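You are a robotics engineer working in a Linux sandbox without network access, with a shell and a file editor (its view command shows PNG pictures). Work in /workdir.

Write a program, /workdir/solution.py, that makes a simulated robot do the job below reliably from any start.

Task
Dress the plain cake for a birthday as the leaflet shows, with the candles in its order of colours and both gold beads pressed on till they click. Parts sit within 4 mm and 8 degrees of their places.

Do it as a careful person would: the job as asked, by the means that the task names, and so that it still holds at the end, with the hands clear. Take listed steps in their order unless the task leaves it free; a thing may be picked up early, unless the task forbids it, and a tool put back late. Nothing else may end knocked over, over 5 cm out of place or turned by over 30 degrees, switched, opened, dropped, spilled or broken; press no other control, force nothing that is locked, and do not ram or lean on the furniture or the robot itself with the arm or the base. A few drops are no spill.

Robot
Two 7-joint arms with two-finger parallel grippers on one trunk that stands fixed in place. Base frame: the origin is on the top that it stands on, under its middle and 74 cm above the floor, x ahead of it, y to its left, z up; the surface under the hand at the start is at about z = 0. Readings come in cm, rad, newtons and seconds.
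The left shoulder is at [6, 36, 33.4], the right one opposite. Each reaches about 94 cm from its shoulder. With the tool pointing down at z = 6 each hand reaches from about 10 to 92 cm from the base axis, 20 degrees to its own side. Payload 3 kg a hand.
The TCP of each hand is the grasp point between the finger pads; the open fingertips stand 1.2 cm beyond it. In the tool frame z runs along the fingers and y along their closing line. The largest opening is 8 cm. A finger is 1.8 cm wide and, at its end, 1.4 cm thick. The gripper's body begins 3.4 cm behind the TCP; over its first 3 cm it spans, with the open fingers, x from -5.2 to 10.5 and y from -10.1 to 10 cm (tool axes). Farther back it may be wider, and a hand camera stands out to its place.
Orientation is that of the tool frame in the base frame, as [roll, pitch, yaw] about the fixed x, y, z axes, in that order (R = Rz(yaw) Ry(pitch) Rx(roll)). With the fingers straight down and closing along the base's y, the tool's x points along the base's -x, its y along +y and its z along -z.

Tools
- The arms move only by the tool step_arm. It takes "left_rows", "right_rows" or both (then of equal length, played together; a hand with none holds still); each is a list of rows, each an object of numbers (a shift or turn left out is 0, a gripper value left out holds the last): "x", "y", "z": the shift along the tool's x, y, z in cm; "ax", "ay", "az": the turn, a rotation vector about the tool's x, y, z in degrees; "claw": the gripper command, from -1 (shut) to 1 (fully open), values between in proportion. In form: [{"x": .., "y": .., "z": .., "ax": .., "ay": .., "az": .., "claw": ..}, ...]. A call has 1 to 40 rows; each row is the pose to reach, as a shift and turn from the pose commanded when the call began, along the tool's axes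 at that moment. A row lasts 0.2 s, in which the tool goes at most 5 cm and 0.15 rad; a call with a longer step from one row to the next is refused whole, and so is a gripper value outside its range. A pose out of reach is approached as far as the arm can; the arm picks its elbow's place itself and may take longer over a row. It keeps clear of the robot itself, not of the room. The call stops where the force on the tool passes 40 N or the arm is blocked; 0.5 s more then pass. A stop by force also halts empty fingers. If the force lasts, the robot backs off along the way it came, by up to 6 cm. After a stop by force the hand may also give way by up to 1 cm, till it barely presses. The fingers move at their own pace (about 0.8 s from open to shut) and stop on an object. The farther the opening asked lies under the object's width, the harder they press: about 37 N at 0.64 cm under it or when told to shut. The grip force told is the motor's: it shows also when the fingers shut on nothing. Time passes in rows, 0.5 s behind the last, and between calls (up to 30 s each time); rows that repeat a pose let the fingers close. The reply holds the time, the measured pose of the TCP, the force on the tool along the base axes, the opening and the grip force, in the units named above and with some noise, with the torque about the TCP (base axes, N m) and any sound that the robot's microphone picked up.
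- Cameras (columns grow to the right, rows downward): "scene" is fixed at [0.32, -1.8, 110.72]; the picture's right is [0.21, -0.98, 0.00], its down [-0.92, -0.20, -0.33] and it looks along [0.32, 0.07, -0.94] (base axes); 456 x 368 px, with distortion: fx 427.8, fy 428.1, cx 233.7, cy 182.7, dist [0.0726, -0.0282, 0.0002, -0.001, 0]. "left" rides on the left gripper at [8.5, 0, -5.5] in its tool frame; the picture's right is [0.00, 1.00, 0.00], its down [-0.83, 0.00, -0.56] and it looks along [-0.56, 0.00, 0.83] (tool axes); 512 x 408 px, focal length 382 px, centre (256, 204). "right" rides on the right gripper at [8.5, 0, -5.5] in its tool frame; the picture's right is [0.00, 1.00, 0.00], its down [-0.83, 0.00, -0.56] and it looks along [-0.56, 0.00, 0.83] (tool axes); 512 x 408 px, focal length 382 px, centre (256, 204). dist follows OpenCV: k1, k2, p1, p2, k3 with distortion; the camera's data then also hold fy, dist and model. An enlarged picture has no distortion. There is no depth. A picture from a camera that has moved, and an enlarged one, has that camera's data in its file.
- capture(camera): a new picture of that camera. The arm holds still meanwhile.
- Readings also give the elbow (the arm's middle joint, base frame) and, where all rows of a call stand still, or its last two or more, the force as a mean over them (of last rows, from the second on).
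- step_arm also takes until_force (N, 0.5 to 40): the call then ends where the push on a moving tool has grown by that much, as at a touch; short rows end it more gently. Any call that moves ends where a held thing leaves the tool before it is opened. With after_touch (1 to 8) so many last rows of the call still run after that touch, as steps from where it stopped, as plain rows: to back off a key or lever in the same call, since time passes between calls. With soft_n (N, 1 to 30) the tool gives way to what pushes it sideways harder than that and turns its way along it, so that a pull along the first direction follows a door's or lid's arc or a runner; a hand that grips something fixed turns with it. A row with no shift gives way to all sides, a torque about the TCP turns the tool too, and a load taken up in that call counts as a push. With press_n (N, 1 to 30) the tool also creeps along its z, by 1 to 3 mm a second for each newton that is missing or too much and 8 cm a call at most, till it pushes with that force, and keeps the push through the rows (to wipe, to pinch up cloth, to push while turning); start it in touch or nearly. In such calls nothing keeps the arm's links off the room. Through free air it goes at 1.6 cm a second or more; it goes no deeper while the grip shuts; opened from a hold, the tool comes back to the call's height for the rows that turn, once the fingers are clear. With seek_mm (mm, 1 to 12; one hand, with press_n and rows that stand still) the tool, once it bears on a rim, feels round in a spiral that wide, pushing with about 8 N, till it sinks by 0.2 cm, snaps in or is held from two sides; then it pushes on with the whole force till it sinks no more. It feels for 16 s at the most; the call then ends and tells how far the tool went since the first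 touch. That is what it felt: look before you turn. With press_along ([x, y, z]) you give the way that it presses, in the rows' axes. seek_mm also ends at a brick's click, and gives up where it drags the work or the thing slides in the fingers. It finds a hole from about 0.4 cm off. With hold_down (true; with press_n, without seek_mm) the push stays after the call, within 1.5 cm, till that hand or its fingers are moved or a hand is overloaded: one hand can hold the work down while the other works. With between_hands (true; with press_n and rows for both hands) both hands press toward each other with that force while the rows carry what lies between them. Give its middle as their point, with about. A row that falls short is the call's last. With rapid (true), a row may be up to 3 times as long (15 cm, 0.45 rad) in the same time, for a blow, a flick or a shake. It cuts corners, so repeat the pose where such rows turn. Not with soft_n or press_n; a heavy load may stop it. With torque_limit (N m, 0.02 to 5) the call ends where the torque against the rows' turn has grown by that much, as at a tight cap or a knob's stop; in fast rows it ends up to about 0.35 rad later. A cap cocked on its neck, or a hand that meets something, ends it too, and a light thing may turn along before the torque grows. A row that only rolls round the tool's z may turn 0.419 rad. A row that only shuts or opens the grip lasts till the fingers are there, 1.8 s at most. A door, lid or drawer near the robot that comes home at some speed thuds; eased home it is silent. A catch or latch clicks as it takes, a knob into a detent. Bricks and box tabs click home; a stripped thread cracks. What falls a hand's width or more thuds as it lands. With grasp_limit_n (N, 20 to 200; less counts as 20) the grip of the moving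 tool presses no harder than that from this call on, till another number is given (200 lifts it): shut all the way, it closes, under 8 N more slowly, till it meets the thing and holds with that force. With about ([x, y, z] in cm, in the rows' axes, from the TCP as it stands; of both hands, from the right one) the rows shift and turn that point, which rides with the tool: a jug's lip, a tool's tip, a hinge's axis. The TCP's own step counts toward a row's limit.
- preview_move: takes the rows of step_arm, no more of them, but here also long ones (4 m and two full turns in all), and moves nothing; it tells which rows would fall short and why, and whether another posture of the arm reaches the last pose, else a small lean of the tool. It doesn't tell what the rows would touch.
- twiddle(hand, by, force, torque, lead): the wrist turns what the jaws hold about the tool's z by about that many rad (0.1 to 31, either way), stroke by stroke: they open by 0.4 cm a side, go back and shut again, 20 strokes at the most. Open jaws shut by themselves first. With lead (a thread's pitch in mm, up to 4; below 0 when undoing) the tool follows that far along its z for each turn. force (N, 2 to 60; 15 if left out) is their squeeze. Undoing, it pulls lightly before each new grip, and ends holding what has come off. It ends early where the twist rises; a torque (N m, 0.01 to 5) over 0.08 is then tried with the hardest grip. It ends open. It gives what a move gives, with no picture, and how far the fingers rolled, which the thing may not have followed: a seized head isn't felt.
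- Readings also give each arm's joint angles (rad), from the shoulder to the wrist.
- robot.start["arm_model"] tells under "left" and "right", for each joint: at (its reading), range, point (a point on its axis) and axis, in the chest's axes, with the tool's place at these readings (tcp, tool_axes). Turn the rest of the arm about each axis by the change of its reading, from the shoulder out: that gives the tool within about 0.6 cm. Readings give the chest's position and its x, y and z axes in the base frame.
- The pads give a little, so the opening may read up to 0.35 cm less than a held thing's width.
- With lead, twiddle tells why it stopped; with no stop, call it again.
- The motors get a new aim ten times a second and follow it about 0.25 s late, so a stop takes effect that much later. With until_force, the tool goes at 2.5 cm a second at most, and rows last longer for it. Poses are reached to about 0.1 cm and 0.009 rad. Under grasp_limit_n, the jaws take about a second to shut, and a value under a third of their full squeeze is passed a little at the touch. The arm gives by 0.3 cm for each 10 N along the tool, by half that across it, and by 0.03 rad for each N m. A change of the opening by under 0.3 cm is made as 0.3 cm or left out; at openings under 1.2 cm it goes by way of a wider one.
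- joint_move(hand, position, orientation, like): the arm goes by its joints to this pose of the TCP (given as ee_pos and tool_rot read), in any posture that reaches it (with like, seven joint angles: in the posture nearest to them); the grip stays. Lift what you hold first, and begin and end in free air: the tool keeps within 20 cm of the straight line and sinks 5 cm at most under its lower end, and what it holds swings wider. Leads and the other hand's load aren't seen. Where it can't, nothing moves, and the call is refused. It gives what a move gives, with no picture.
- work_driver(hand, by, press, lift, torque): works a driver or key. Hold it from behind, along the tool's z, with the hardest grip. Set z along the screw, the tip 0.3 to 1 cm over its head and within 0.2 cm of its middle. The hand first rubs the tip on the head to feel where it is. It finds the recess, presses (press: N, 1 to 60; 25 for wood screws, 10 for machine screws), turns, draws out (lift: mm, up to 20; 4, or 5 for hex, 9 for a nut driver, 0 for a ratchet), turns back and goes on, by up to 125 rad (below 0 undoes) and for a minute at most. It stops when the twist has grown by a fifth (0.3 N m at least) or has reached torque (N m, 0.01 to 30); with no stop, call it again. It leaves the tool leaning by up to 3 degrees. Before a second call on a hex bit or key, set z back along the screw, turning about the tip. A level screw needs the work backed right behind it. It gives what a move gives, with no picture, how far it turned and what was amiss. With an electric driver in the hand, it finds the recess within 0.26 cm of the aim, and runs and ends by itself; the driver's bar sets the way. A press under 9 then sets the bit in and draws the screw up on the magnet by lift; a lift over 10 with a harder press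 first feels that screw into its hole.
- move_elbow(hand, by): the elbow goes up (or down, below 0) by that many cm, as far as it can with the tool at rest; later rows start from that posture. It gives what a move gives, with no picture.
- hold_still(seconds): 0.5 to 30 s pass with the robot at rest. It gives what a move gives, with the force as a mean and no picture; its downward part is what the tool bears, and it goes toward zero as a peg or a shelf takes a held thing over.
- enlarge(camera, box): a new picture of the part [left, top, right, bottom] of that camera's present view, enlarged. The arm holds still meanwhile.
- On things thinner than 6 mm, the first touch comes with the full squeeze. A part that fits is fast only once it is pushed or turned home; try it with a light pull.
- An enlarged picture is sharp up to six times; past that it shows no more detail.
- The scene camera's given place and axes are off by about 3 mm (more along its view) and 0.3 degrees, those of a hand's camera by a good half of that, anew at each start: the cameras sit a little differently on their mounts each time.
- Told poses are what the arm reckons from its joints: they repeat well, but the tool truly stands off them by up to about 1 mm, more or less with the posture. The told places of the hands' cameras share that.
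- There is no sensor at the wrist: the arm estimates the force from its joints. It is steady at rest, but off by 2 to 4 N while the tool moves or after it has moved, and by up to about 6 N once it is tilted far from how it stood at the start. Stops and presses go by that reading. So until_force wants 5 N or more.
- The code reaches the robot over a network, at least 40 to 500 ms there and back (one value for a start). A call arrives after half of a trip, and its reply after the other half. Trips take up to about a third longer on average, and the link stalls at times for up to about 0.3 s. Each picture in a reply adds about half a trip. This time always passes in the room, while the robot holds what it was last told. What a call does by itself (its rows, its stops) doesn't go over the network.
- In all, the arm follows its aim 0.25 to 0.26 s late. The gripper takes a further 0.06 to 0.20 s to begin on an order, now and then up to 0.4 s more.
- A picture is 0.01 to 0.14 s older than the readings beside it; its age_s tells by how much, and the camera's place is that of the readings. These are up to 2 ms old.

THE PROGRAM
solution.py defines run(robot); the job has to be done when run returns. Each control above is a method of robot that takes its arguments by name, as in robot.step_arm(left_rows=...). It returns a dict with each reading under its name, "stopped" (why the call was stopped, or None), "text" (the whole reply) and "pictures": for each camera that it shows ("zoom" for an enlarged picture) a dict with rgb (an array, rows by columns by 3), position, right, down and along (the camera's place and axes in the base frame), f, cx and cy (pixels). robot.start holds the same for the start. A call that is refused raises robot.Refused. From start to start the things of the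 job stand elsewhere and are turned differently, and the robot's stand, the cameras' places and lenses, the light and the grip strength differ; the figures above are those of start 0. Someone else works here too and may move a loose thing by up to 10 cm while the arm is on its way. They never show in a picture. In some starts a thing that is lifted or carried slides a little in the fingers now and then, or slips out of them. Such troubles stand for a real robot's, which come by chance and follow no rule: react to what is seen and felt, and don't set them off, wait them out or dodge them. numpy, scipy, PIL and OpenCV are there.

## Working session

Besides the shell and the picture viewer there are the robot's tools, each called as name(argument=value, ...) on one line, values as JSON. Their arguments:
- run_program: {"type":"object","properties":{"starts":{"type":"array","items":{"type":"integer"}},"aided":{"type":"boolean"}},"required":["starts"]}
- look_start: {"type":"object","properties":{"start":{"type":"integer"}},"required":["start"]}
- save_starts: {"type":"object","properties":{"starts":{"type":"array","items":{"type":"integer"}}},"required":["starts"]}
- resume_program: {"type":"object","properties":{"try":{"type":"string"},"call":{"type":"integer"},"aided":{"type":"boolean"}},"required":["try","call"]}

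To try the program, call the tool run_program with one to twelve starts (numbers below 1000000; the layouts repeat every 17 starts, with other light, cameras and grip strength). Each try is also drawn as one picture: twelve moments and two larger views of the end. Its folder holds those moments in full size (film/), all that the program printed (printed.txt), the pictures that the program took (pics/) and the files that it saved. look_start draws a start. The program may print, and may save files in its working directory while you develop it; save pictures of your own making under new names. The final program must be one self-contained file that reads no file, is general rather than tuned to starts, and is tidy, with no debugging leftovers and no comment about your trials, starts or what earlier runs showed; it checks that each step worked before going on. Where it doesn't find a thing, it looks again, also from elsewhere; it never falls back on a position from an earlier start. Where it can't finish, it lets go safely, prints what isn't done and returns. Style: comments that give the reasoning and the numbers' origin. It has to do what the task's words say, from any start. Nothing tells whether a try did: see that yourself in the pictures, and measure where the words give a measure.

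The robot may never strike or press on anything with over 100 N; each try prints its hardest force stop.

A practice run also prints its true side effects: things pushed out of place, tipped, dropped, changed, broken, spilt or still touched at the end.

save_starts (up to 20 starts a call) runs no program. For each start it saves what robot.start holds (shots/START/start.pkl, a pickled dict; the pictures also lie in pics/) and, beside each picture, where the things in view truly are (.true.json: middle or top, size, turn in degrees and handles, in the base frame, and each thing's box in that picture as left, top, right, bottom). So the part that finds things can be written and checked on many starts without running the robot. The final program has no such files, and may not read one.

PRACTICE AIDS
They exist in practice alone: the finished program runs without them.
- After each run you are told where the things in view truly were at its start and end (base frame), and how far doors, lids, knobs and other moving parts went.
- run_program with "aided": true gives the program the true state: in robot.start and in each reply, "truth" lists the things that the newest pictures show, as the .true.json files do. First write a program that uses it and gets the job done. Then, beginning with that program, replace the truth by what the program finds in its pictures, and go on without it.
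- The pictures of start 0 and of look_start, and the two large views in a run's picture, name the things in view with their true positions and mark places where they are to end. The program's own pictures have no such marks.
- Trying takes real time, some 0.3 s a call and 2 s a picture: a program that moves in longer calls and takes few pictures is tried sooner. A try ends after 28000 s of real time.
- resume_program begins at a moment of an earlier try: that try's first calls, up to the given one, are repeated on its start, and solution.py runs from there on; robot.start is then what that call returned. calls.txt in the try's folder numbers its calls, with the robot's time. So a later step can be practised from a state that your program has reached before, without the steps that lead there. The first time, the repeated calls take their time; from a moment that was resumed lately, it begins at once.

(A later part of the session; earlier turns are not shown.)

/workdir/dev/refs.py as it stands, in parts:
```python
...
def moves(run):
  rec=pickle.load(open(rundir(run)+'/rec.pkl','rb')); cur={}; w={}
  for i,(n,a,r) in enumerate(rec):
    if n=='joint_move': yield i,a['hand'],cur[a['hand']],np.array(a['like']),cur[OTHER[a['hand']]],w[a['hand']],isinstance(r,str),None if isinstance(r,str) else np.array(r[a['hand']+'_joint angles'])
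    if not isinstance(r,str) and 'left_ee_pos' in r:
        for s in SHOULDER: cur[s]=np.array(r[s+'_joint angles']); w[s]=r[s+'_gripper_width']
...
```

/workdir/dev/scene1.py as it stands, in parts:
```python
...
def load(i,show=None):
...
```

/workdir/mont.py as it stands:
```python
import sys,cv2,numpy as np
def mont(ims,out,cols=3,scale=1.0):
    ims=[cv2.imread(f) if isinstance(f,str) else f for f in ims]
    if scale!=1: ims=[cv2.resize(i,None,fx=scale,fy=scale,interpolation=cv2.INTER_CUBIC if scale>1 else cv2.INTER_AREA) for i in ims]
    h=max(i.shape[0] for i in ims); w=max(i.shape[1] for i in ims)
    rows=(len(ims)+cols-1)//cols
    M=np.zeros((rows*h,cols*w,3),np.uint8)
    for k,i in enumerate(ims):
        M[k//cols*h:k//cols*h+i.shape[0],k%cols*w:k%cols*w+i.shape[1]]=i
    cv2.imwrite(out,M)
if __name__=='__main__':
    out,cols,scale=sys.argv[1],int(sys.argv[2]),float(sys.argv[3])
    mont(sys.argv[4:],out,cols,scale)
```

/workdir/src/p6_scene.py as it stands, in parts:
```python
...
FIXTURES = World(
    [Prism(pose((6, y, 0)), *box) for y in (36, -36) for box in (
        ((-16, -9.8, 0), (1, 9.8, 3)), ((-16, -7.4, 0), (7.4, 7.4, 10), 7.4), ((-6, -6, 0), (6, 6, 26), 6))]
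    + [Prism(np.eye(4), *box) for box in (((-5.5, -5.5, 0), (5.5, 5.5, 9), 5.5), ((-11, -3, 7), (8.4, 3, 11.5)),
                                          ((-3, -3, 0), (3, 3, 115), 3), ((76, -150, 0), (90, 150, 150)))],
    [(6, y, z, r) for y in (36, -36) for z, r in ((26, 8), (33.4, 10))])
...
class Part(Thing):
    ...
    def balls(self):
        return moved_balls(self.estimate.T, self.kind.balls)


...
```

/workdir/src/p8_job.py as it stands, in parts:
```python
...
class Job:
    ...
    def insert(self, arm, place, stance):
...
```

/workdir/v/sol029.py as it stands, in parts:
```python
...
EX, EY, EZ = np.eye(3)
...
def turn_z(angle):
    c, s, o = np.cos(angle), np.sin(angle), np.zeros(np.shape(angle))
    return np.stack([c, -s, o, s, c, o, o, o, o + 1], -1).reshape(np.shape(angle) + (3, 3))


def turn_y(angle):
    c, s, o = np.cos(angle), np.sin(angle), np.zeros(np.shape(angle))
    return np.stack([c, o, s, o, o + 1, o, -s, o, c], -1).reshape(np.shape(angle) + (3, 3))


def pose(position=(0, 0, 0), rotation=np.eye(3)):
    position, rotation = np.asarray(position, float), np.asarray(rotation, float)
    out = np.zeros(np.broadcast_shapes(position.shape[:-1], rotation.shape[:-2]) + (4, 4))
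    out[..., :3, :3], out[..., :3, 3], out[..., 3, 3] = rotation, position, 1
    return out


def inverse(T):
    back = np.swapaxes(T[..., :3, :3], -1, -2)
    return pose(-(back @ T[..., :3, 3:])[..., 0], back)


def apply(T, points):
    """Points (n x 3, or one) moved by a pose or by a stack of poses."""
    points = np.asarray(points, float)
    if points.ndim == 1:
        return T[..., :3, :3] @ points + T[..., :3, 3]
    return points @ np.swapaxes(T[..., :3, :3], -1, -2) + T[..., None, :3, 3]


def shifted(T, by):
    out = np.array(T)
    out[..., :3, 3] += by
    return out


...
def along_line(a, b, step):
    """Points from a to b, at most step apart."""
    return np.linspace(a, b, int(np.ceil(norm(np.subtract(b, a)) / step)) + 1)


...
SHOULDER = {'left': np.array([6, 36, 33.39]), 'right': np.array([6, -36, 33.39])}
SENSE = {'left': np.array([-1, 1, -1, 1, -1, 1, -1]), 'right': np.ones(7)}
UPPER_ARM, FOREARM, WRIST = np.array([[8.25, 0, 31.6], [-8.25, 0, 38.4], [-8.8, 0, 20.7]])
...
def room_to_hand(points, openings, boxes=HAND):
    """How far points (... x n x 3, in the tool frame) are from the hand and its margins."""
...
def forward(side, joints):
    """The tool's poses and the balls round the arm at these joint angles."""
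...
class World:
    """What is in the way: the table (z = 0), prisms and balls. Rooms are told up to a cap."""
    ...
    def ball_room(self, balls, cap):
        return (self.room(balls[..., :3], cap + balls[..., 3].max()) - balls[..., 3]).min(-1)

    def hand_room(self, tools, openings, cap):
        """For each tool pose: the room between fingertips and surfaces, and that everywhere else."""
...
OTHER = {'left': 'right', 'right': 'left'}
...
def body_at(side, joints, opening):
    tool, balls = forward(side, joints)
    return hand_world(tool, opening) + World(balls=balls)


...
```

run_program(starts=[0,7,12], aided=true)

```text
start 0: the program ran to its end; ended at 1140 s after 733 calls; force stops 0; side effects: none; picture: runs/029_start0/film.png
truly, at the start (base frame, cm): iced plain cake middle [33.9, 4.0, 3.8], turned -179.0 degrees; candle holder middle [42.9, 35.9, 1.9], turned -160.0 degrees; red candle middle [38.5, 27.1, 4.4], turned -90.0 degrees; candle holder middle [45.7, 39.6, 2.7], turned -57.0 degrees; yellow candle middle [38.5, 40.3, 4.4], turned -90.0 degrees; candle holder middle [29.2, 48.9, 1.9], turned -16.0 degrees; green candle middle [38.5, 22.7, 4.4], turned -90.0 degrees; candle holder middle [32.0, 24.9, 1.9], turned 97.0 degrees; blue candle middle [38.5, 31.5, 4.4], turned -90.0 degrees; candle holder middle [46.3, 23.3, 2.7], turned -150.0 degrees; purple candle middle [38.5, 35.9, 4.4], turned -90.0 degrees; banner pole middle [43.3, -19.6, 8.4], turned -83.0 degrees; banner pole middle [44.6, -29.6, 8.4], turned -83.0 degrees; birthday banner middle [31.2, -35.1, 2.3], turned 15.0 degrees; pole bead middle [20.5, -20.1, 0.9], turned 62.0 degrees; pole bead middle [46.7, -39.4, 0.9], turned 80.0 degrees
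truly, at the end (base frame, cm): iced plain cake middle [34.0, 4.2, 3.8], turned -179.0 degrees; candle holder middle [28.0, 5.8, 7.3], turned 100.0 degrees; red candle middle [39.9, 5.9, 11.4], turned 4.0 degrees; candle holder middle [30.2, 9.2, 7.3], turned -154.0 degrees; yellow candle middle [37.6, 9.3, 11.4], turned -99.0 degrees; candle holder middle [39.9, 5.9, 7.3], turned 147.0 degrees; green candle middle [33.9, 10.4, 11.4], turned -94.0 degrees; candle holder middle [33.9, 10.4, 7.3], turned 26.0 degrees; blue candle middle [30.2, 9.2, 11.4], turned -159.0 degrees; candle holder middle [37.6, 9.2, 7.3], turned -93.0 degrees; purple candle middle [28.0, 5.8, 11.4], turned 6.0 degrees; banner pole middle [40.0, 0.7, 12.7], turned -27.0 degrees; banner pole middle [28.0, 0.5, 12.7], turned -82.0 degrees; birthday banner middle [34.0, 0.6, 17.5], turned -179.0 degrees; pole bead middle [40.0, 0.7, 20.2], turned 77.0 degrees; pole bead middle [28.0, 0.5, 20.2], turned -95.0 degrees
bead on the right pole: the left arm refused: it found no way there; nothing moved
holder 4: there is no way to take the holder
The cake is dressed.

start 7: the program ran to its end; ended at 1472 s after 902 calls; force stops 0; side effects: none; picture: runs/029_start7/film.png
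truly, at the start (base frame, cm): iced plain cake middle [36.9, 7.7, 3.8], turned -92.0 degrees; candle holder middle [34.8, 50.0, 1.1], turned 52.0 degrees; red candle middle [38.5, 32.1, 4.4], turned -90.0 degrees; candle holder middle [42.9, 51.9, 1.9], turned 150.0 degrees; yellow candle middle [38.5, 45.3, 4.4], turned -90.0 degrees; candle holder middle [32.8, 39.5, 2.7], turned -64.0 degrees; green candle middle [38.5, 27.7, 4.4], turned -90.0 degrees; candle holder middle [33.6, 27.1, 2.7], turned 38.0 degrees; blue candle middle [38.5, 36.5, 4.4], turned -90.0 degrees; candle holder middle [42.6, 32.0, 1.9], turned 110.0 degrees; purple candle middle [38.5, 40.9, 4.4], turned -90.0 degrees; banner pole middle [41.3, -15.0, 8.4], turned -93.0 degrees; banner pole middle [40.8, -24.9, 8.4], turned -93.0 degrees; birthday banner middle [48.2, -17.4, 1.1], turned -74.0 degrees; pole bead middle [17.0, -14.7, 0.9], turned 83.0 degrees; pole bead middle [22.9, -31.2, 1.7], turned 100.0 degrees
truly, at the end (base frame, cm): iced plain cake middle [36.7, 7.7, 3.8], turned -92.0 degrees; candle holder middle [31.6, 4.1, 7.3], turned -154.0 degrees; red candle middle [35.1, 13.7, 11.4], turned 117.0 degrees; candle holder middle [35.2, 13.7, 7.3], turned -15.0 degrees; yellow candle middle [31.9, 11.5, 11.4], turned -125.0 degrees; candle holder middle [31.9, 11.5, 7.3], turned -123.0 degrees; green candle middle [30.5, 7.9, 11.4], turned -47.0 degrees; candle holder middle [33.6, 27.1, 2.7], turned 38.0 degrees; blue candle middle [31.6, 4.1, 11.4], turned -49.0 degrees; candle holder middle [30.5, 7.9, 7.3], turned -137.0 degrees; purple candle middle [38.5, 40.9, 4.4], turned -90.0 degrees; banner pole middle [40.6, 13.6, 12.7], turned -47.0 degrees; banner pole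 middle [40.1, 1.5, 12.7], turned -75.0 degrees; birthday banner middle [40.4, 7.6, 17.5], turned 88.0 degrees; pole bead middle [40.6, 13.6, 20.2], turned 67.0 degrees; pole bead middle [40.1, 1.5, 20.2], turned 57.0 degrees
banner: the banner has moved
banner: the fingers did not close on the banner as planned
banner: the right hand needs a new plan
holder 3: the right arm refused: it found no way there; nothing moved
holder 2: the right arm refused: it found no way there; nothing moved
holder 4: the right arm refused: it found no way there; nothing moved
holder 1: the right arm refused: it found no way there; nothing moved
holder 5: the right arm refused: it found no way there; nothing moved
holder 5: the right arm refused: it found no way there; nothing moved
holder 5: the right arm refused: it found no way there; nothing moved
holder 5: the right arm refused: it found no way there; nothing moved
holder 5: the right arm refused: it found no way there; nothing moved
holder 5: the right arm refused: it found no way there; nothing moved
holder 5: the right arm refused: it found no way there; nothing moved
holder 5: the right arm refused: it found no way there; nothing moved
holder 5: the right arm refused: it found no way there; nothing moved
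holder 5: the right arm refused: it found no way there; nothing moved
holder 5: the right arm refused: it found no way there; nothing moved
holder 5: the right arm refused: it found no way there; nothing moved
holder 5: the right arm refused: it found no way there; nothing moved
holder 5: the right arm refused: it found no way there; nothing moved
holder 5: the right arm refused: it found no way there; nothing moved
Not done: holder 5, purple candle

start 12: the program ran to its end; ended at 1133 s after 754 calls; force stops 0; side effects: none; picture: runs/029_start12/film.png
truly, at the start (base frame, cm): iced plain cake middle [36.2, -0.2, 3.8], turned -87.0 degrees; candle holder middle [28.9, 39.9, 1.9], turned 141.0 degrees; red candle middle [39.5, 23.5, 4.4], turned -84.0 degrees; candle holder middle [32.0, 36.1, 1.9], turned 36.0 degrees; yellow candle middle [38.2, 36.7, 4.4], turned -84.0 degrees; candle holder middle [34.4, 39.7, 2.7], turned 124.0 degrees; green candle middle [40.0, 19.1, 4.4], turned -84.0 degrees; candle holder middle [25.0, 31.0, 2.7], turned -9.0 degrees; blue candle middle [39.1, 27.9, 4.4], turned -84.0 degrees; candle holder middle [33.2, 24.1, 1.9], turned 7.0 degrees; purple candle middle [38.6, 32.3, 4.4], turned -84.0 degrees; banner pole middle [43.6, -24.4, 8.4], turned -91.0 degrees; banner pole middle [43.4, -34.4, 8.4], turned -91.0 degrees; birthday banner middle [37.0, -36.8, 2.3], turned 103.0 degrees; pole bead middle [21.5, -24.7, 0.9], turned 11.0 degrees; pole bead middle [28.0, -37.4, 1.7], turned -171.0 degrees
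truly, at the end (base frame, cm): iced plain cake middle [36.0, -0.2, 3.8], turned -87.0 degrees; candle holder middle [34.0, 5.7, 7.3], turned -46.0 degrees; red candle middle [34.0, 5.7, 11.4], turned 110.0 degrees; candle holder middle [34.6, -6.2, 7.3], turned -162.0 degrees; yellow candle middle [30.9, 3.3, 11.4], turned 76.0 degrees; candle holder middle [31.3, -4.1, 7.3], turned -126.0 degrees; green candle middle [29.8, -0.5, 11.4], turned -46.0 degrees; candle holder middle [30.9, 3.3, 7.3], turned 134.0 degrees; blue candle middle [31.3, -4.1, 11.4], turned -30.0 degrees; candle holder middle [29.8, -0.5, 7.3], turned 110.0 degrees; purple candle middle [34.6, -6.2, 11.4], turned 84.0 degrees; banner pole middle [39.3, 6.0, 12.7], turned -142.0 degrees; banner pole middle [39.9, -6.0, 12.7], turned -72.0 degrees; birthday banner middle [39.6, 0.0, 17.5], turned -87.0 degrees; pole bead middle [39.3, 6.0, 20.2], turned 126.0 degrees; pole bead middle [39.9, -6.0, 20.2], turned -168.0 degrees
holder 3: there is no way to take the holder
holder 3: the right arm refused: it found no way there; nothing moved
holder 2: there is no way to take the holder
The cake is dressed.
```

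```bash
cd /workdir; ls runs | tail -4
```

```text
028_start0
029_start0
029_start12
029_start7
```

```bash
cd /workdir && cp solution.py v/sol029.py && grep -v -e go_look -e see_load runs/029_start7/log.txt | cut -c1-150 | sed 's/  */ /g' | grep -v -e "follow" | sed -n 1,150p
```

```text
 2 8 1 find_leaflet 
 8 14 2 find_leaflet -> (['red', 'yellow', 'green', 'blue', 'purple'], '[59.98 11.11 13.93] t60 s0.57 e50.7')
 8 14 2 survey 
 46 69 4 survey -> ('[36.93 7.68 7.55] t0 s0.00 e0.0', 2, ['gold', 'gold', 'yellow', 'purple', 'blue', 'red', 'green'])
 50 73 6 examine -> pink [33.94 -0.51 7.5 ] []
 51 73 8 examine -> pink [37.64 -0.97 7.5 ] []
 52 73 9 examine -> gold [36.51 53.76 0. ] []
 53 73 9 examine -> gold [33.53 48.84 0.7 ] []
 54 73 10 examine -> gold [34.55 -1. 7.5 ] []
 55 73 10 examine -> gold [37.52 20.14 0. ] []
 56 73 11 examine -> gold [32.62 19.32 0. ] []
 57 73 11 examine -> gold [ 7.37 46.48 0. ] []
 58 73 11 examine -> gold [56.54 34.28 0. ] []
 59 73 12 examine -> gold [27.17 -5.65 0. ] []
 60 73 13 examine -> white [42.72 31.67 0.7 ] ['[42.72 32. 1.86] t98 s0.80 e5.8']
 61 73 13 examine -> white [34.93 50.22 0. ] ['[34.94 50.01 1.09] t100 s0.81 e6.2']
 62 73 14 examine -> white [32.84 39.63 0.7 ] ['[32.91 39.53 2.56] t1 s0.80 e7.1']
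 63 73 14 examine -> white [33.68 26.88 0.7 ] ['[33.69 27.07 2.54] t1 s0.69 e4.9']
 64 73 15 examine -> white [43.25 52.61 0. ] ['[43.05 51.97 1.71] t2 s0.78 e6.3']
 70 97 17 examine -> pink [ 46.82 -12.39 0. ] []
 71 97 18 examine -> gold [ 17.18 -14.82 0. ] ['[ 16.97 -14.58 0.73] t2 s0.79 e3.0']
 72 97 18 examine -> gold [ 23.12 -31.23 0.7 ] ['[ 22.9 -31.16 1.44] t5 s0.93 e3.6']
 72 97 18 fill ===== left pole
 72 97 18 pick pole
 72 97 20 picking -> right [ 41.5 -15. 13.8] p1 y63 held [-0. 0. 13.] a0 rise [0. 0. 2.5]
 80 118 20 shut_on -> 0.59 of 0.60
 83 122 20 insert right [40.7 13.5 18.3] p0 y108
 92 137 20 push_home -> (np.True_, array([0. , 0.01, 0.05]), array([-2.6, 0.2, -1. ]))
 96 142 20 sits -> ('left pole', np.True_, '[40.6 13.62 12.7 ] t0 s0.80 e9.6', array([-0. , 0. , -0.04]), 'err [ 0. 0.02 -0. ] t0')
 96 142 20 fill ===== right pole
 96 142 20 pick pole
 96 142 22 picking -> right [ 40.9 -25. 13.8] p21 y152 held [ 4.55 0. 12.2 ] a20 rise [0. 0. 2.5]
 104 157 22 shut_on -> 0.59 of 0.60
 107 161 22 insert right [40.1 1.7 18.3] p20 y168
 119 181 22 push_home -> (np.True_, array([-0. , 0.03, 0.08]), array([-2.2, -0.4, -0.6]))
 123 185 23 sits -> ('right pole', np.True_, '[40.11 1.63 12.58] t1 s0.80 e10.3', array([-0.09, 0.04, -0.17]), 'err [-0.19 0.03 -0.12] t0')
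 123 185 23 fill ===== banner
 123 185 23 pick banner
 123 185 23 study banner [ 48.27 -17.38 1.14] t78 s0.81 e18.3
 129 196 25 study -> [ 48.27 -17.44 1.34] t95 s0.59 e22.2 err [ 0.07 -0.04 0.24] t90
 129 196 25 picking -> right [ 50.2 -23.4 1.8] p5 y108 held [-6.3 1.5 0.5] a90 rise [0. 0. 3.5]
 137 208 25 TROUBLE in pick the banner has moved
 137 208 25 pick banner
 137 208 25 study banner [ 48.26 -17.41 1.4 ] t90 s0.80 e10.5
 144 221 28 study -> [ 48.1 -17.19 1.47] t86 s0.65 e29.2 err [-0.1 0.21 0.37] t90
 144 221 28 picking -> None
 152 234 28 TROUBLE in shut_on the fingers did not close on the banner as planned
 155 239 28 pick banner
 155 239 28 study banner [ 48.12 -17.63 1.24] t87 s0.81 e9.0
 162 250 30 study -> [ 47.54 -18.64 1.38] t85 s0.66 e26.4 err [-0.16 0.16 0.28] t90
 162 250 31 picking -> right [ 49.5 -24.7 1.8] p5 y-72 held [ 6.3 -1.5 0.5] a90 rise [0. 0. 3.5]
 170 264 31 TROUBLE in pick the right hand needs a new plan
 170 264 31 pick banner
 170 264 31 study banner [ 47.5 -18.54 1.34] t81 s0.71 e4.2
 177 275 33 study -> [ 47.6 -18.52 1.18] t88 s0.56 e24.7 err [-0.1 0.28 0.08] t90
 177 275 33 picking -> left [ 49.7 -24.5 1.6] p5 y-71 held [ 6.3 -1.5 0.85] a90 rise [0. 0. 3.5]
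 188 296 33 shut_on -> 2.99 of 3.00
 191 300 34 hand_over left
 202 323 34 shut_on -> 0.28 of 0.30
 208 335 34 insert right [40.3 7.5 18.3] p10 y87
 222 364 35 push_home -> (np.True_, array([0.04, 0. , 0.41]), array([-1.4, -0.7, 1.3]))
 226 369 35 sits -> ('banner', np.True_, '[40.46 7.57 17.66] t1 s0.80 e14.0', array([-0.01, -0.08, 0.08]), 'err [-0.04 -0.03 0.16] t0')
 226 369 35 fill ===== bead on the left pole
 226 369 35 pick bead
 226 369 35 study bead [ 16.97 -14.58 0.73] t2 s0.79 e3.0
 237 387 36 study -> [ 16.99 -14.79 0.9 ] t4 s0.83 e6.2 err [-0.01 -0.09 0. ] t0
 237 387 37 picking -> left [ 17. -14.8 1.6] p4 y-56 held [-0. 0. 1.55] a0 rise [0. 0. 3.5]
 247 404 37 shut_on -> 1.56 of 1.71
 250 408 37 insert left [40.6 13.7 21. ] p0 y-72
 272 438 38 HEARD heard: snap
 273 439 38 press_bead -> (True, np.float64(-0.05205721088896098))
 277 444 38 sits -> ('bead on the left pole', True, '[40.56 13.47 20.24] t0 s0.77 e2.7', array([-0.1 , -0.01, -0.03]), 'err [-0.04 -0.03 0.04] 
 277 444 38 fill ===== bead on the right pole
 277 444 38 pick bead
 277 444 38 study bead [ 22.9 -31.16 1.44] t5 s0.93 e3.6
 288 462 38 study -> [ 22.82 -31.41 1.56] t3 s0.71 e5.5 err [-0.08 -0.21 -0.14] t0
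 288 462 40 picking -> right [ 22.9 -31.5 2.4] p40 y5 held [-0.98 0. 1.37] a40 rise [3.38 0.91 3.5 ]
 299 482 40 shut_on -> 1.56 of 1.71
 302 486 40 insert right [40.4 1.5 21.1] p40 y-42
 324 514 40 HEARD heard: snap
 325 515 40 press_bead -> (True, np.float64(-0.09660480570902408))
 329 520 40 sits -> ('bead on the right pole', True, '[40.13 1.49 20.12] t3 s0.67 e1.5', array([-0.07, -0.02, -0.13]), 'err [ 0.03 -0.01 -0.08]
 329 520 40 fill ===== holder 3
 329 520 40 pick holder
 329 520 40 study holder [33.69 27.07 2.54] t1 s0.69 e4.9
 339 537 41 REFUSED joint_move it found no way there; nothing moved
 339 537 41 pick holder
 339 537 41 study holder [42.72 32. 1.86] t98 s0.80 e5.8
 350 557 42 study -> [42.5 31.98 1.88] t100 s0.71 e9.7 err [-0.1 -0.02 -0.02] t100
 350 557 42 picking -> left [43.6 32.1 2.9] p22 y-149 held [0.95 0. 0.65] a110 rise [0. 0. 7.5]
 358 572 42 shut_on -> 0.38 of 0.48
 361 576 43 hand_over left
 372 595 43 shut_on -> 1.54 of 1.64
 377 605 43 insert right [30.9 7.9 9.4] p0 y-2
 389 624 43 push_home -> (np.True_, array([-0.01, -0.02, 0.04]), array([-0.5, -1.2, 0.6]))
 393 628 43 sits -> ('holder 3', np.True_, '[30.47 7.9 7.2 ] t0 s0.74 e5.1', array([-0.02, -0.01, -0.07]), 'err [-0.03 -0. -0.1 ] t0')
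 393 628 43 fill ===== holder 2
 393 628 43 pick holder
 393 628 43 study holder [33.69 27.07 2.54] t1 s0.69 e4.9
 403 645 44 REFUSED joint_move it found no way there; nothing moved
 405 648 44 REFUSED joint_move it found no way there; nothing moved
 407 650 44 REFUSED joint_move it found no way there; nothing moved
 407 650 44 pick holder
 407 650 44 study holder [32.91 39.53 2.56] t1 s0.80 e7.1
 416 668 45 study -> [32.63 39.52 2.62] t1 s0.75 e10.9 err [-0.17 0.02 -0.08] t0
 416 668 46 picking -> right [32.4 39.4 4.7] p19 y-163 held [-1.05 0. 3.79] a20 rise [0. 0. 3.5]
 428 693 46 shut_on -> 1.56 of 1.64
 431 697 46 insert right [31.6 11.8 9.3] p20 y138
 444 717 47 push_home -> (np.True_, array([0.04, 0.04, 0.15]), array([-1.6, -0.6, -1.1]))
 448 722 47 sits -> ('holder 2', np.True_, '[31.87 11.6 7.23] t0 s0.70 e4.6', array([ 0.02, -0.01, -0.03]), 'err [-0.03 -0. -0.07] t0')
 448 722 47 fill ===== holder 4
 448 722 47 pick holder
 448 722 47 study holder [33.69 27.07 2.54] t1 s0.69 e4.9
 459 741 48 REFUSED joint_move it found no way there; nothing moved
 461 744 48 REFUSED joint_move it found no way there; nothing moved
 463 746 48 REFUSED joint_move it found no way there; nothing moved
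 465 747 48 REFUSED joint_move it found no way there; nothing moved
 465 747 48 pick holder
 465 747 48 study holder [34.94 50.01 1.09] t100 s0.81 e6.2
 474 761 49 study -> [34.86 50.02 1.15] t101 s0.81 e11.6 err [0.06 0.02 0.05] t100
 474 761 50 picking -> left [34.9 49.4 2.1] p11 y94 held [1.03 0. 0.8 ] a90 rise [0. 0. 3.5]
 482 776 50 shut_on -> 0.38 of 0.48
 485 780 50 hand_over left
 486 780 51 REFUSED joint_move it found no way there; nothing moved
 487 780 51 REFUSED joint_move it found no way there; nothing moved
 490 783 51 REFUSED joint_move it found no way there; nothing moved
 503 805 51 shut_on -> 1.55 of 1.64
 508 814 51 insert right [32.1 4.3 9.7] p0 y18
 517 829 51 push_home -> (np.True_, array([-0. , -0.03, 0.04]), array([-0.7, 1.5, 0.2]))
 521 834 51 sits -> ('holder 4', np.True_, '[31.58 4.15 7.23] t0 s0.71 e5.7', array([-0.03, 0.02, -0.04]), 'err [-0.02 0.05 -0.07] t0')
 521 834 51 fill ===== holder 1
 521 834 51 pick holder
 521 834 51 study holder [33.69 27.07 2.54] t1 s0.69 e4.9
 531 850 52 REFUSED joint_move it found no way there; nothing moved
 533 853 52 REFUSED joint_move it found no way there; nothing moved
 535 854 52 REFUSED joint_move it found no way there; nothing moved
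 537 856 52 REFUSED joint_move it found no way there; nothing moved
 537 856 52 pick holder
 537 856 52 study holder [43.05 51.97 1.71] t2 s0.78 e6.3
 546 871 53 study -> [42.92 51.83 1.86] t2 s0.77 e11.6 err [ 0.02 -0.07 -0.04] t1
 546 871 54 picking -> left [42.9 51.9 4.6] p38 y172 held [2.88 0. 3.56] a40 rise [0. 0. 3.5]
 554 886 54 shut_on -> 1.54 of 1.64
 557 890 54 insert left [35.1 13.7 10. ] p40 y8
 561 902 56 REFUSED joint_move it found no way there; nothing moved
 574 921 56 push_home -> (np.True_, array([ 0.01, -0.02, 0.07]), array([ 2.8, 1.9, -0.9]))
 578 926 56 sits -> ('holder 1', np.True_, '[35.23 13.65 7.26] t0 s0.66 e3.6', array([ 0.02, -0.02, -0.03]), 'err [ 0.03 -0.05 -0.04] t0')
 578 926 56 fill ===== holder 5
 578 926 56 pick holder
 578 926 56 study holder [33.69 27.07 2.54] t1 s0.69 e4.9
 587 945 58 REFUSED joint_move it found no way there; nothing moved
```

```bash
cd /workdir && cat dev/replay.py | head -60; cat > v/t3.py <<'E'
import sys; sys.path.insert(0,'/workdir/dev')
from lib import *
import glob
rows=[]
for run in sys.argv[1:]:
  for f in sorted(glob.glob('/workdir/runs/%s*/rec.pkl'%run)):
    rec=pickle.load(open(f,'rb')); q={}
    for i,(n,k,r) in enumerate(rec):
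        if n=='joint_move':
            s=k['hand']; rows.append((f.split('/')[-2],i,s,q[s],np.array(k['like']),q[OTHER[s]],r if isinstance(r,str) else None, None if isinstance(r,str) else np.array(r[s+'_joint angles'])))
        if isinstance(r,dict) and 'left_joint angles' in r: q={s:np.array(r[s+'_joint angles']) for s in OTHER}
pickle.dump(rows,open('/workdir/data/moves.pkl','wb'))
print(len(rows))
seen=set()
for run,i,s,a,b,o,r,e in rows:
    if r:
        key=(s,tuple(b.round(1)))
        if key in seen: continue
        seen.add(key)
        print(run[2:],i,s[0],a.round(2),b.round(2),forward(s,b)[0][:3,3].round(0),'d%.2f'%np.abs(a-b).max(),r[:25] if 'no way there' not in r else '')
E
python3 v/t3.py 028 029
```

```text
"""python3 dev/replay.py RUN [own]: re-runs src (or the run's own solution.py) on the recorded replies."""
import sys,glob,pickle,os,re
sys.path.insert(0,'/workdir'); sys.path.insert(0,'/workdir/dev')
import cv2,numpy as np
class End(BaseException): pass
def rundir(r):
    if r=='last': return sorted(glob.glob('/workdir/runs/*'),key=lambda s:int(os.path.basename(s).split('_')[0]))[-1]
    return r if os.path.isdir(r) else glob.glob('/workdir/runs/*%s'%r)[-1]
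def records(run):
    run=rundir(run); rec=pickle.load(open(run+'/rec.pkl','rb'))
    files=sorted((f for f in glob.glob(run+'/pics/*.png') if not os.path.basename(f).startswith('000')),key=lambda f:int(os.path.basename(f).split('_')[0]))
    k=0
    for n,a,r in rec[1:]:
        if not isinstance(r,str):
            for p in r['pictures'].values(): p['file']=files[k]; k+=1
    return rec
def filled(p):
    if p['rgb'] is None: p['rgb']=cv2.imread(p['file'])[:,:,::-1].copy()
    return p
class Replay:
    class Refused(Exception): pass
    def __init__(s,run,upto=10**9):
        s.rec=records(run); s.start=s.rec[0][2]; s.i=0; s.upto=upto
    def __getattr__(s,name):
        def call(**k):
            s.i+=1
            if s.i>=len(s.rec) or s.i>s.upto: raise End('end')
            n,a,r=s.rec[s.i]
            if n!=name: raise End('diverged at %d: %s for %s'%(s.i,name,n))
            if isinstance(r,str): raise s.Refused(r)
            return {**r,'pictures':{c:filled(dict(p)) for c,p in r['pictures'].items()}}
        return call
def program(run,own=True):
    G={}
    if own: exec(compile(open(rundir(run)+'/solution.py').read(),rundir(run)+'/solution.py','exec'),G)
    else:
        for f in sorted(glob.glob('/workdir/src/p*.py'))+['/workdir/dev/hooks.py']: exec(compile(open(f).read(),f,'exec'),G)
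    G['_D'].quiet=True; G['print']=lambda *a,**k: print(*a,**k) if 'file' in k else None; G['_D'].f=open('/workdir/v/replay.txt','w'); return G
def play(run,G,upto=10**9):
    """Returns the local variables of each frame at the moment of call upto+1."""
    try: G['run'](Replay(run,upto))
    except End as e:
        while isinstance(e.__context__,End): e=e.__context__
        print(e); tb=e.__traceback__; F={}
        while tb: F[tb.tb_frame.f_code.co_name]=dict(tb.tb_frame.f_locals); tb=tb.tb_next
        return F
if __name__=='__main__':
    play(sys.argv[1],program(sys.argv[1],'own' in sys.argv))
1223
8_start0 147 r [ 0.81  0.29 -1.03  2.72 -2.34 -0.41 -1.22] [ 0.5  -0.04  0.03  2.54 -0.68  0.44  0.12] [ 49. -11.  21.] d1.66 
8_start0 261 r [ 0.06 -0.1  -0.03  2.62 -1.35  0.48 -0.02] [ 0.63  0.29 -0.2   2.76 -2.32 -0.39  0.14] [ 20. -18.   7.] d0.96 
8_start0 320 l [ 1.04  0.55  0.5   2.08 -1.19  2.22 -3.55] [ 1.1   0.47  0.41  2.   -1.23  2.04 -3.54] [31. -7. 27.] d0.18 
8_start0 342 l [-0.35  0.02  0.44  2.89  2.25 -0.4  -1.66] [-0.97 -0.62  0.36  2.24  2.09  0.09 -0.26] [45. 66. 65.] d1.40 
8_start0 361 r [ 0.39 -0.56  0.25  2.73 -0.35 -0.35 -0.36] [ 0.37  0.41  0.7   2.13 -0.45  0.9  -3.36] [34. 10. 14.] d3.00 
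8_start0 482 r [ 0.16 -0.16  0.14  2.11  1.28  1.55 -3.23] [0.68 0.36 0.15 1.81 0.18 1.45 0.41] [40.  6. 23.] d3.64 
8_start0 911 l [ 0.22  0.17 -0.16  2.77  2.23 -0.43 -0.5 ] [ 0.49 -0.23 -0.13  2.45  2.    0.72  0.9 ] [55. 11. 39.] d1.40 
8_start0 912 l [ 0.22  0.17 -0.16  2.77  2.23 -0.43 -0.5 ] [ 0.36 -0.03 -0.14  2.61  2.11  0.15  0.2 ] [50. 31. 17.] d0.70 
8_start0 1008 l [ 0.18  0.7   1.32  2.27 -0.85  1.   -2.65] [ 0.39  0.1   1.05  2.13 -0.19  1.2  -3.13] [ 15. -13.  27.] d0.66 
9_start0 150 r [ 0.94  0.29 -1.13  2.74 -2.33 -0.37 -1.21] [ 0.31 -0.67 -0.96  2.8  -0.66  0.24  0.09] [ 46. -55.  31.] d1.67 
9_start0 151 r [ 0.94  0.29 -1.13  2.74 -2.33 -0.37 -1.21] [ 0.63 -0.19 -1.05  2.77 -1.49 -0.06 -0.56] [ 47. -40.  19.] d0.84 
9_start0 302 l [ 0.77  0.15  0.42  1.62 -0.98  2.38 -2.87] [ 1.04  0.55  0.5   2.08 -1.2   2.23 -3.55] [28. -2. 25.] d0.68 
9_start0 374 l [ 0.11  0.03  0.22  2.45 -0.89  0.12  0.06] [-0.09  0.22  0.37  2.6  -1.95 -0.46  0.74] [34. 10. 15.] d1.06 
9_start12 138 r [-0.39  0.34  0.66  2.56  2.26 -0.47 -0.74] [ 0.14 -0.6  -0.75  2.73  0.68  0.13 -1.03] [ 45. -64.  35.] d1.59 
9_start12 139 r [-0.39  0.34  0.66  2.56  2.26 -0.47 -0.74] [-0.12 -0.13 -0.04  2.64  1.47 -0.17 -0.88] [ 49. -55.  25.] d0.79 
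9_start12 280 r [ 0.97  0.48  0.28  1.92 -0.12  0.68 -0.53] [ 1.09  0.76  0.24  1.6  -0.23  0.81 -1.81] [25. 31.  9.] d1.28 
9_start12 281 r [ 0.97  0.48  0.28  1.92 -0.12  0.68 -0.53] [ 1.03  0.62  0.26  1.76 -0.17  0.74 -1.17] [26. 28. 13.] d0.64 
9_start12 285 r [ 0.93  0.29  0.37  1.59 -0.06  1.21 -0.88] [ 1.02  0.59  0.29  1.68 -0.17  0.87 -1.38] [26. 30. 18.] d0.50 
9_start12 318 r [ 0.74 -0.47 -0.02  2.89  1.52  0.14 -1.37] [ 0.12  0.34  1.03  2.78  2.32 -0.35 -1.81] [ 19. -18.   7.] d1.06 
9_start12 350 l [0.91 0.34 0.26 2.18 0.01 0.6  0.63] [ 0.96  0.16  0.32  2.09 -0.01  0.88  0.53] [ 22. -19.  25.] d0.28 
9_start12 447 l [-0.45  0.25 -0.16  2.66 -2.23 -0.48 -2.64] [-0.45 -0.7   0.43  2.31 -0.42  0.33 -2.25] [56. 32. 67.] d1.81 
9_start12 525 r [ 0.49 -0.03  0.26  1.54  1.38  0.2   0.73] [-0.23 -0.02  0.73  2.85  2.01 -0.43  1.22] [ 35. -37.  14.] d1.30 
9_start7 339 r [ 0.97  0.47  0.16  1.76 -0.25  0.94  1.29] [ 1.11  0.55  0.17  1.77 -0.25  0.81  1.42] [28. 27. 16.] d0.14 
9_start7 486 l [ 0.09  0.06 -0.47  2.88  0.65  0.34  0.64] [ 0.4  -0.15 -0.48  2.89  0.36 -0.43 -0.35] [52. 45. 25.] d0.98 
9_start7 487 l [ 0.09  0.06 -0.47  2.88  0.65  0.34  0.64] [ 0.24 -0.04 -0.48  2.88  0.5  -0.05  0.14] [44. 49. 14.] d0.49 
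9_start7 561 l [ 1.22 -0.04  0.12  2.19  1.11  0.28 -0.05] [ 2.14  0.21 -0.92  2.67  1.54 -0.36 -0.2 ] [36.  6. 18.] d1.05 
9_start7 804 r [ 1.39 -0.41 -0.75  1.86 -1.02  0.68  1.9 ] [ 1.11  0.55  0.17  1.77 -0.25  0.81  1.42] [28. 27. 16.] d0.96 
```

```bash
cd /workdir && cat > v/t4.py <<'E'
import sys; sys.path.insert(0,'/workdir/dev')
from lib import *
rows=pickle.load(open('/workdir/data/moves.pkl','rb'))
def seg(s,q):
    q=q*SENSE[s]
    upper = pose(SHOULDER[s], turn_z(q[0]) @ turn_y(q[1]) @ turn_z(q[2]))
    fore = upper @ pose(UPPER_ARM, turn_y(q[3]))
    wrist = fore @ pose(FOREARM, turn_z(q[4]) @ turn_y(q[5]))
    return SHOULDER[s],fore[:3,3],wrist[:3,3],forward(s,q*SENSE[s])[0]
out=[]
for run,i,s,a,b,o,r,e in rows:
    way=along_line(a,b,0.05); tools,balls=forward(s,way)
    mast=(np.hypot(balls[...,0],balls[...,1])-balls[...,3]).min()
    bm=FIXTURES.prisms[6:9]
    mroom=World(bm).ball_room(balls+(0,0,0,0),20).min()
    ob=body_at(OTHER[s],o,8); oroom=min(World(ob.prisms,ob.balls).ball_room(shifted(np.eye(4),0)[0,0]*balls,30).min(),99)
    tool,bb=forward(s,b)
    sh,el,wr,T=seg(s,b)
    # hand against own forearm/upper arm
    own=World(balls=bb[:6]).hand_room((pose(EZ*100)@T)[None],8,20) if 0 else None
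    hp=apply(inverse(tools),np.zeros(3))
    d=min((room_to_hand(apply(inverse(t),x[:5,:3]),8)-x[:5,3]).min() for t,x in zip(tools,balls))
    out.append((run[2:],i,s[0],bool(r),mast,mroom,oroom,d,b[5],b[3],way[:,5].min()))
for k,name in ((4,'mast axis'),(6,'other'),(7,'own')):
    print(name)
    seen=set()
    for o in sorted(out,key=lambda o:o[k]):
        key=(o[3],round(o[k],1))
        if key in seen: continue
        seen.add(key)
        if len(seen)>22: break
        print('  ',o[0],o[1],o[2],'REF' if o[3] else '   ',' '.join('%.1f'%x for x in o[4:]))
print('refused')
seen=set()
for o in out:
    if o[3] and (key:=tuple(np.round(o[4:],0))) not in seen: seen.add(key); print('  ',o[0],o[1],o[2],' '.join('%.1f'%x for x in o[4:]))
E
python3 v/t4.py
```

```text
mast axis
   9_start7 579 l     3.8 0.8 18.0 13.6 -0.4 2.1 -0.4
   8_start0 1055 l     4.6 1.6 13.0 14.9 1.0 2.3 1.0
   8_start0 1054 l     4.7 1.7 13.0 14.1 1.0 2.3 1.0
   8_start0 1107 l     5.0 2.0 13.9 14.9 1.1 2.2 1.0
   8_start0 1008 l REF 5.0 2.0 10.2 14.9 1.2 2.1 1.0
   8_start0 1124 l     5.1 2.1 13.9 13.4 1.1 2.3 1.0
   9_start0 302 l REF 5.1 2.1 15.2 9.4 2.2 2.1 2.2
   8_start0 1058 l     5.2 2.2 14.0 13.4 1.1 2.3 1.0
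   8_start0 1010 l REF 5.2 2.2 10.2 16.3 1.2 2.1 1.1
   9_start12 748 r     5.5 2.5 18.9 11.5 1.7 2.4 1.1
   8_start0 1631 r     5.6 2.6 15.4 11.3 1.5 2.4 1.1
   9_start0 728 r     5.7 2.7 15.3 11.1 1.1 2.2 1.1
   8_start0 958 l     5.8 2.8 15.9 12.4 1.1 2.3 1.0
   8_start0 957 l     5.9 2.9 17.2 12.4 1.1 2.3 0.3
   8_start0 1011 l     6.0 3.0 12.5 13.8 1.2 2.2 1.1
   9_start7 564 l     6.2 3.2 17.6 13.5 -0.4 2.8 -0.4
   9_start7 561 l REF 6.3 3.3 14.1 14.1 -0.4 2.7 -0.4
   9_start7 562 l     6.3 3.3 14.1 15.5 -0.0 2.4 -0.0
   9_start0 559 l     6.4 3.4 17.0 10.9 1.4 1.9 0.5
   9_start7 560 l     6.5 3.5 14.2 16.4 0.3 2.2 0.3
   9_start12 709 l     6.6 3.6 21.5 11.5 1.3 2.9 0.5
   9_start12 708 l     6.7 3.7 21.6 14.3 0.5 2.6 0.5
other
   9_start12 513 r     8.2 5.2 5.1 12.7 1.0 1.1 1.0
   9_start12 524 r     8.3 5.3 5.5 13.1 0.2 1.5 0.2
   9_start12 512 r     13.2 10.2 5.7 11.6 1.1 1.3 1.1
   9_start7 421 r     11.4 8.4 7.0 13.3 0.9 1.1 0.9
   9_start7 432 r     11.4 8.4 7.7 12.9 0.9 1.8 0.9
   9_start12 580 r     22.7 19.7 8.1 10.0 1.7 2.4 1.6
   9_start12 285 r REF 12.6 9.6 8.2 12.1 0.9 1.7 0.9
   9_start12 286 r     12.6 9.6 8.2 12.1 1.0 1.6 1.0
   9_start12 284 r     12.5 9.5 8.3 12.0 1.2 1.6 0.7
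   9_start7 791 r     9.0 6.0 8.4 12.4 1.1 1.7 1.0
   9_start12 287 r REF 12.8 9.8 8.6 12.4 0.9 1.7 0.9
   9_start7 781 r     15.4 12.4 9.0 10.6 1.5 1.3 0.9
   9_start7 794 r     15.0 12.0 9.1 10.6 1.5 1.3 0.9
   8_start0 1249 l     9.9 6.9 9.2 11.6 1.3 1.4 1.1
   9_start7 205 l     22.8 19.8 9.4 9.5 2.0 2.1 1.2
   9_start7 420 r     17.5 14.5 9.5 13.3 1.0 1.3 0.6
   9_start7 506 l     17.1 14.1 9.7 13.0 1.7 2.4 0.1
   9_start12 397 r     12.1 9.1 9.8 13.6 0.7 1.9 0.7
   9_start12 396 r     12.0 9.0 10.0 13.7 1.2 1.6 0.9
   9_start7 341 r     15.4 12.4 10.1 10.6 1.5 1.8 1.5
   8_start0 1008 l REF 5.0 2.0 10.2 14.9 1.2 2.1 1.0
   9_start7 782 r     15.5 12.5 10.2 10.6 1.5 1.8 1.5
own
   9_start0 334 l     6.8 3.8 11.8 6.7 1.4 2.6 1.4
   9_start0 482 l     18.2 15.2 22.2 6.8 2.2 2.4 1.5
   8_start0 322 l     7.7 4.7 12.4 7.6 1.4 2.6 1.4
   9_start0 306 l     11.4 8.4 15.2 7.7 2.5 1.7 2.3
   9_start7 764 r     12.2 9.2 18.5 7.9 2.1 1.8 1.7
   9_start7 765 r REF 11.2 8.2 11.0 8.0 0.8 1.8 0.8
   9_start7 766 r     11.2 8.2 13.1 8.0 1.4 1.8 1.4
   8_start0 1044 l     8.5 5.5 18.7 8.1 1.7 2.4 1.7
   8_start0 292 l     5.1 2.1 15.2 8.2 2.2 2.1 2.2
   8_start0 993 l     22.7 19.7 18.6 8.3 1.7 2.4 1.7
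   8_start0 321 l     5.0 2.0 12.3 8.4 2.2 2.0 2.2
   9_start7 641 r     9.2 6.2 13.3 8.5 0.9 1.8 0.9
   9_start7 181 l     18.6 15.6 16.7 8.8 1.0 1.2 1.0
   9_start7 195 r     22.6 19.6 10.4 8.9 2.0 1.7 1.7
   9_start0 286 l     14.6 11.6 18.2 9.0 0.7 2.0 0.7
   8_start0 276 l     22.6 19.6 30.0 9.1 1.9 1.7 1.7
   9_start0 301 l     8.6 5.6 15.5 9.3 2.4 1.6 0.4
   8_start0 1362 l     21.2 18.2 22.5 9.4 1.3 2.3 1.3
   9_start0 302 l REF 5.1 2.1 15.2 9.4 2.2 2.1 2.2
   8_start0 971 l     22.3 19.3 30.0 9.5 1.8 1.9 1.7
   9_start12 41 l     27.1 20.0 30.0 9.6 1.7 2.1 1.7
   8_start0 1228 l     29.6 20.0 27.3 9.8 1.4 1.7 1.4
refused
   8_start0 147 r 25.6 18.4 18.4 13.7 0.4 2.5 -0.4
   8_start0 261 r 25.3 16.3 16.3 13.8 -0.4 2.8 -0.4
   8_start0 320 l 5.0 2.0 13.0 9.9 2.0 2.0 2.0
   8_start0 342 l 15.4 12.4 21.4 13.7 0.1 2.2 -0.4
   8_start0 361 r 20.3 17.3 23.6 14.2 0.9 2.1 -0.3
   8_start0 482 r 21.6 18.6 28.6 10.4 1.4 1.8 1.4
   8_start0 911 l 27.8 19.4 19.4 13.6 0.7 2.5 -0.4
   8_start0 912 l 28.0 19.4 19.4 13.6 0.1 2.6 -0.4
   8_start0 1008 l 5.0 2.0 10.2 14.9 1.2 2.1 1.0
   8_start0 1010 l 5.2 2.2 10.2 16.3 1.2 2.1 1.1
   9_start0 150 r 25.3 18.6 18.6 14.0 0.2 2.8 -0.4
   9_start0 153 r 28.9 20.0 22.0 14.9 -0.1 2.8 -0.2
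   9_start0 156 r 31.5 20.0 26.0 15.3 0.2 2.8 -0.1
   9_start0 302 l 5.1 2.1 15.2 9.4 2.2 2.1 2.2
   9_start0 304 l 5.1 2.1 15.2 9.8 2.2 2.1 2.2
   9_start0 374 l 27.3 20.0 20.5 13.3 -0.5 2.6 -0.5
   9_start12 138 r 28.6 18.3 18.3 13.2 0.1 2.7 -0.5
   9_start12 280 r 11.1 8.1 12.3 13.5 0.8 1.6 0.7
   9_start12 281 r 12.7 9.7 12.7 13.5 0.7 1.8 0.7
   9_start12 285 r 12.6 9.6 8.2 12.1 0.9 1.7 0.9
   9_start12 287 r 12.8 9.8 8.6 12.4 0.9 1.7 0.9
   9_start12 290 r 11.1 8.1 11.5 13.5 0.8 1.6 0.8
   9_start12 318 r 9.2 6.2 16.7 14.1 -0.4 2.8 -0.4
   9_start12 350 l 10.5 7.5 15.5 14.9 0.9 2.1 0.6
   9_start12 447 l 18.2 15.2 18.8 13.1 0.3 2.3 -0.5
   9_start12 525 r 23.4 20.0 22.6 13.6 -0.4 2.8 -0.4
   9_start12 527 r 24.7 20.0 22.6 13.6 -0.4 2.8 -0.4
   9_start7 339 r 11.9 8.9 11.3 13.0 0.8 1.8 0.8
   9_start7 459 r 11.9 8.9 11.5 12.2 0.8 1.8 0.8
   9_start7 461 r 11.9 8.9 11.5 13.1 0.8 1.8 0.8
   9_start7 486 l 29.5 17.0 17.0 13.6 -0.4 2.9 -0.4
   9_start7 487 l 29.5 17.0 17.0 15.5 -0.0 2.9 -0.0
   9_start7 490 l 29.5 20.0 23.3 13.6 -0.4 2.9 -0.4
   9_start7 561 l 6.3 3.3 14.1 14.1 -0.4 2.7 -0.4
   9_start7 615 r 11.9 8.9 11.0 13.6 0.8 1.8 0.8
   9_start7 765 r 11.2 8.2 11.0 8.0 0.8 1.8 0.8
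   9_start7 767 r 10.9 7.9 11.1 11.4 0.8 1.8 0.8
   9_start7 769 r 11.0 8.0 11.1 12.6 0.8 1.8 0.8
   9_start7 818 r 11.9 8.9 10.3 12.4 0.8 1.8 0.8
   9_start7 820 r 11.9 8.9 10.3 13.2 0.8 1.8 0.8
   9_start7 834 r 11.9 8.9 11.6 13.7 0.8 1.8 0.6
   9_start7 848 r 11.9 8.9 11.1 11.0 0.8 1.8 0.8
   9_start7 850 r 11.9 8.9 11.1 11.9 0.8 1.8 0.8
   9_start7 862 r 7.6 4.6 11.7 12.9 0.8 1.8 0.8
```

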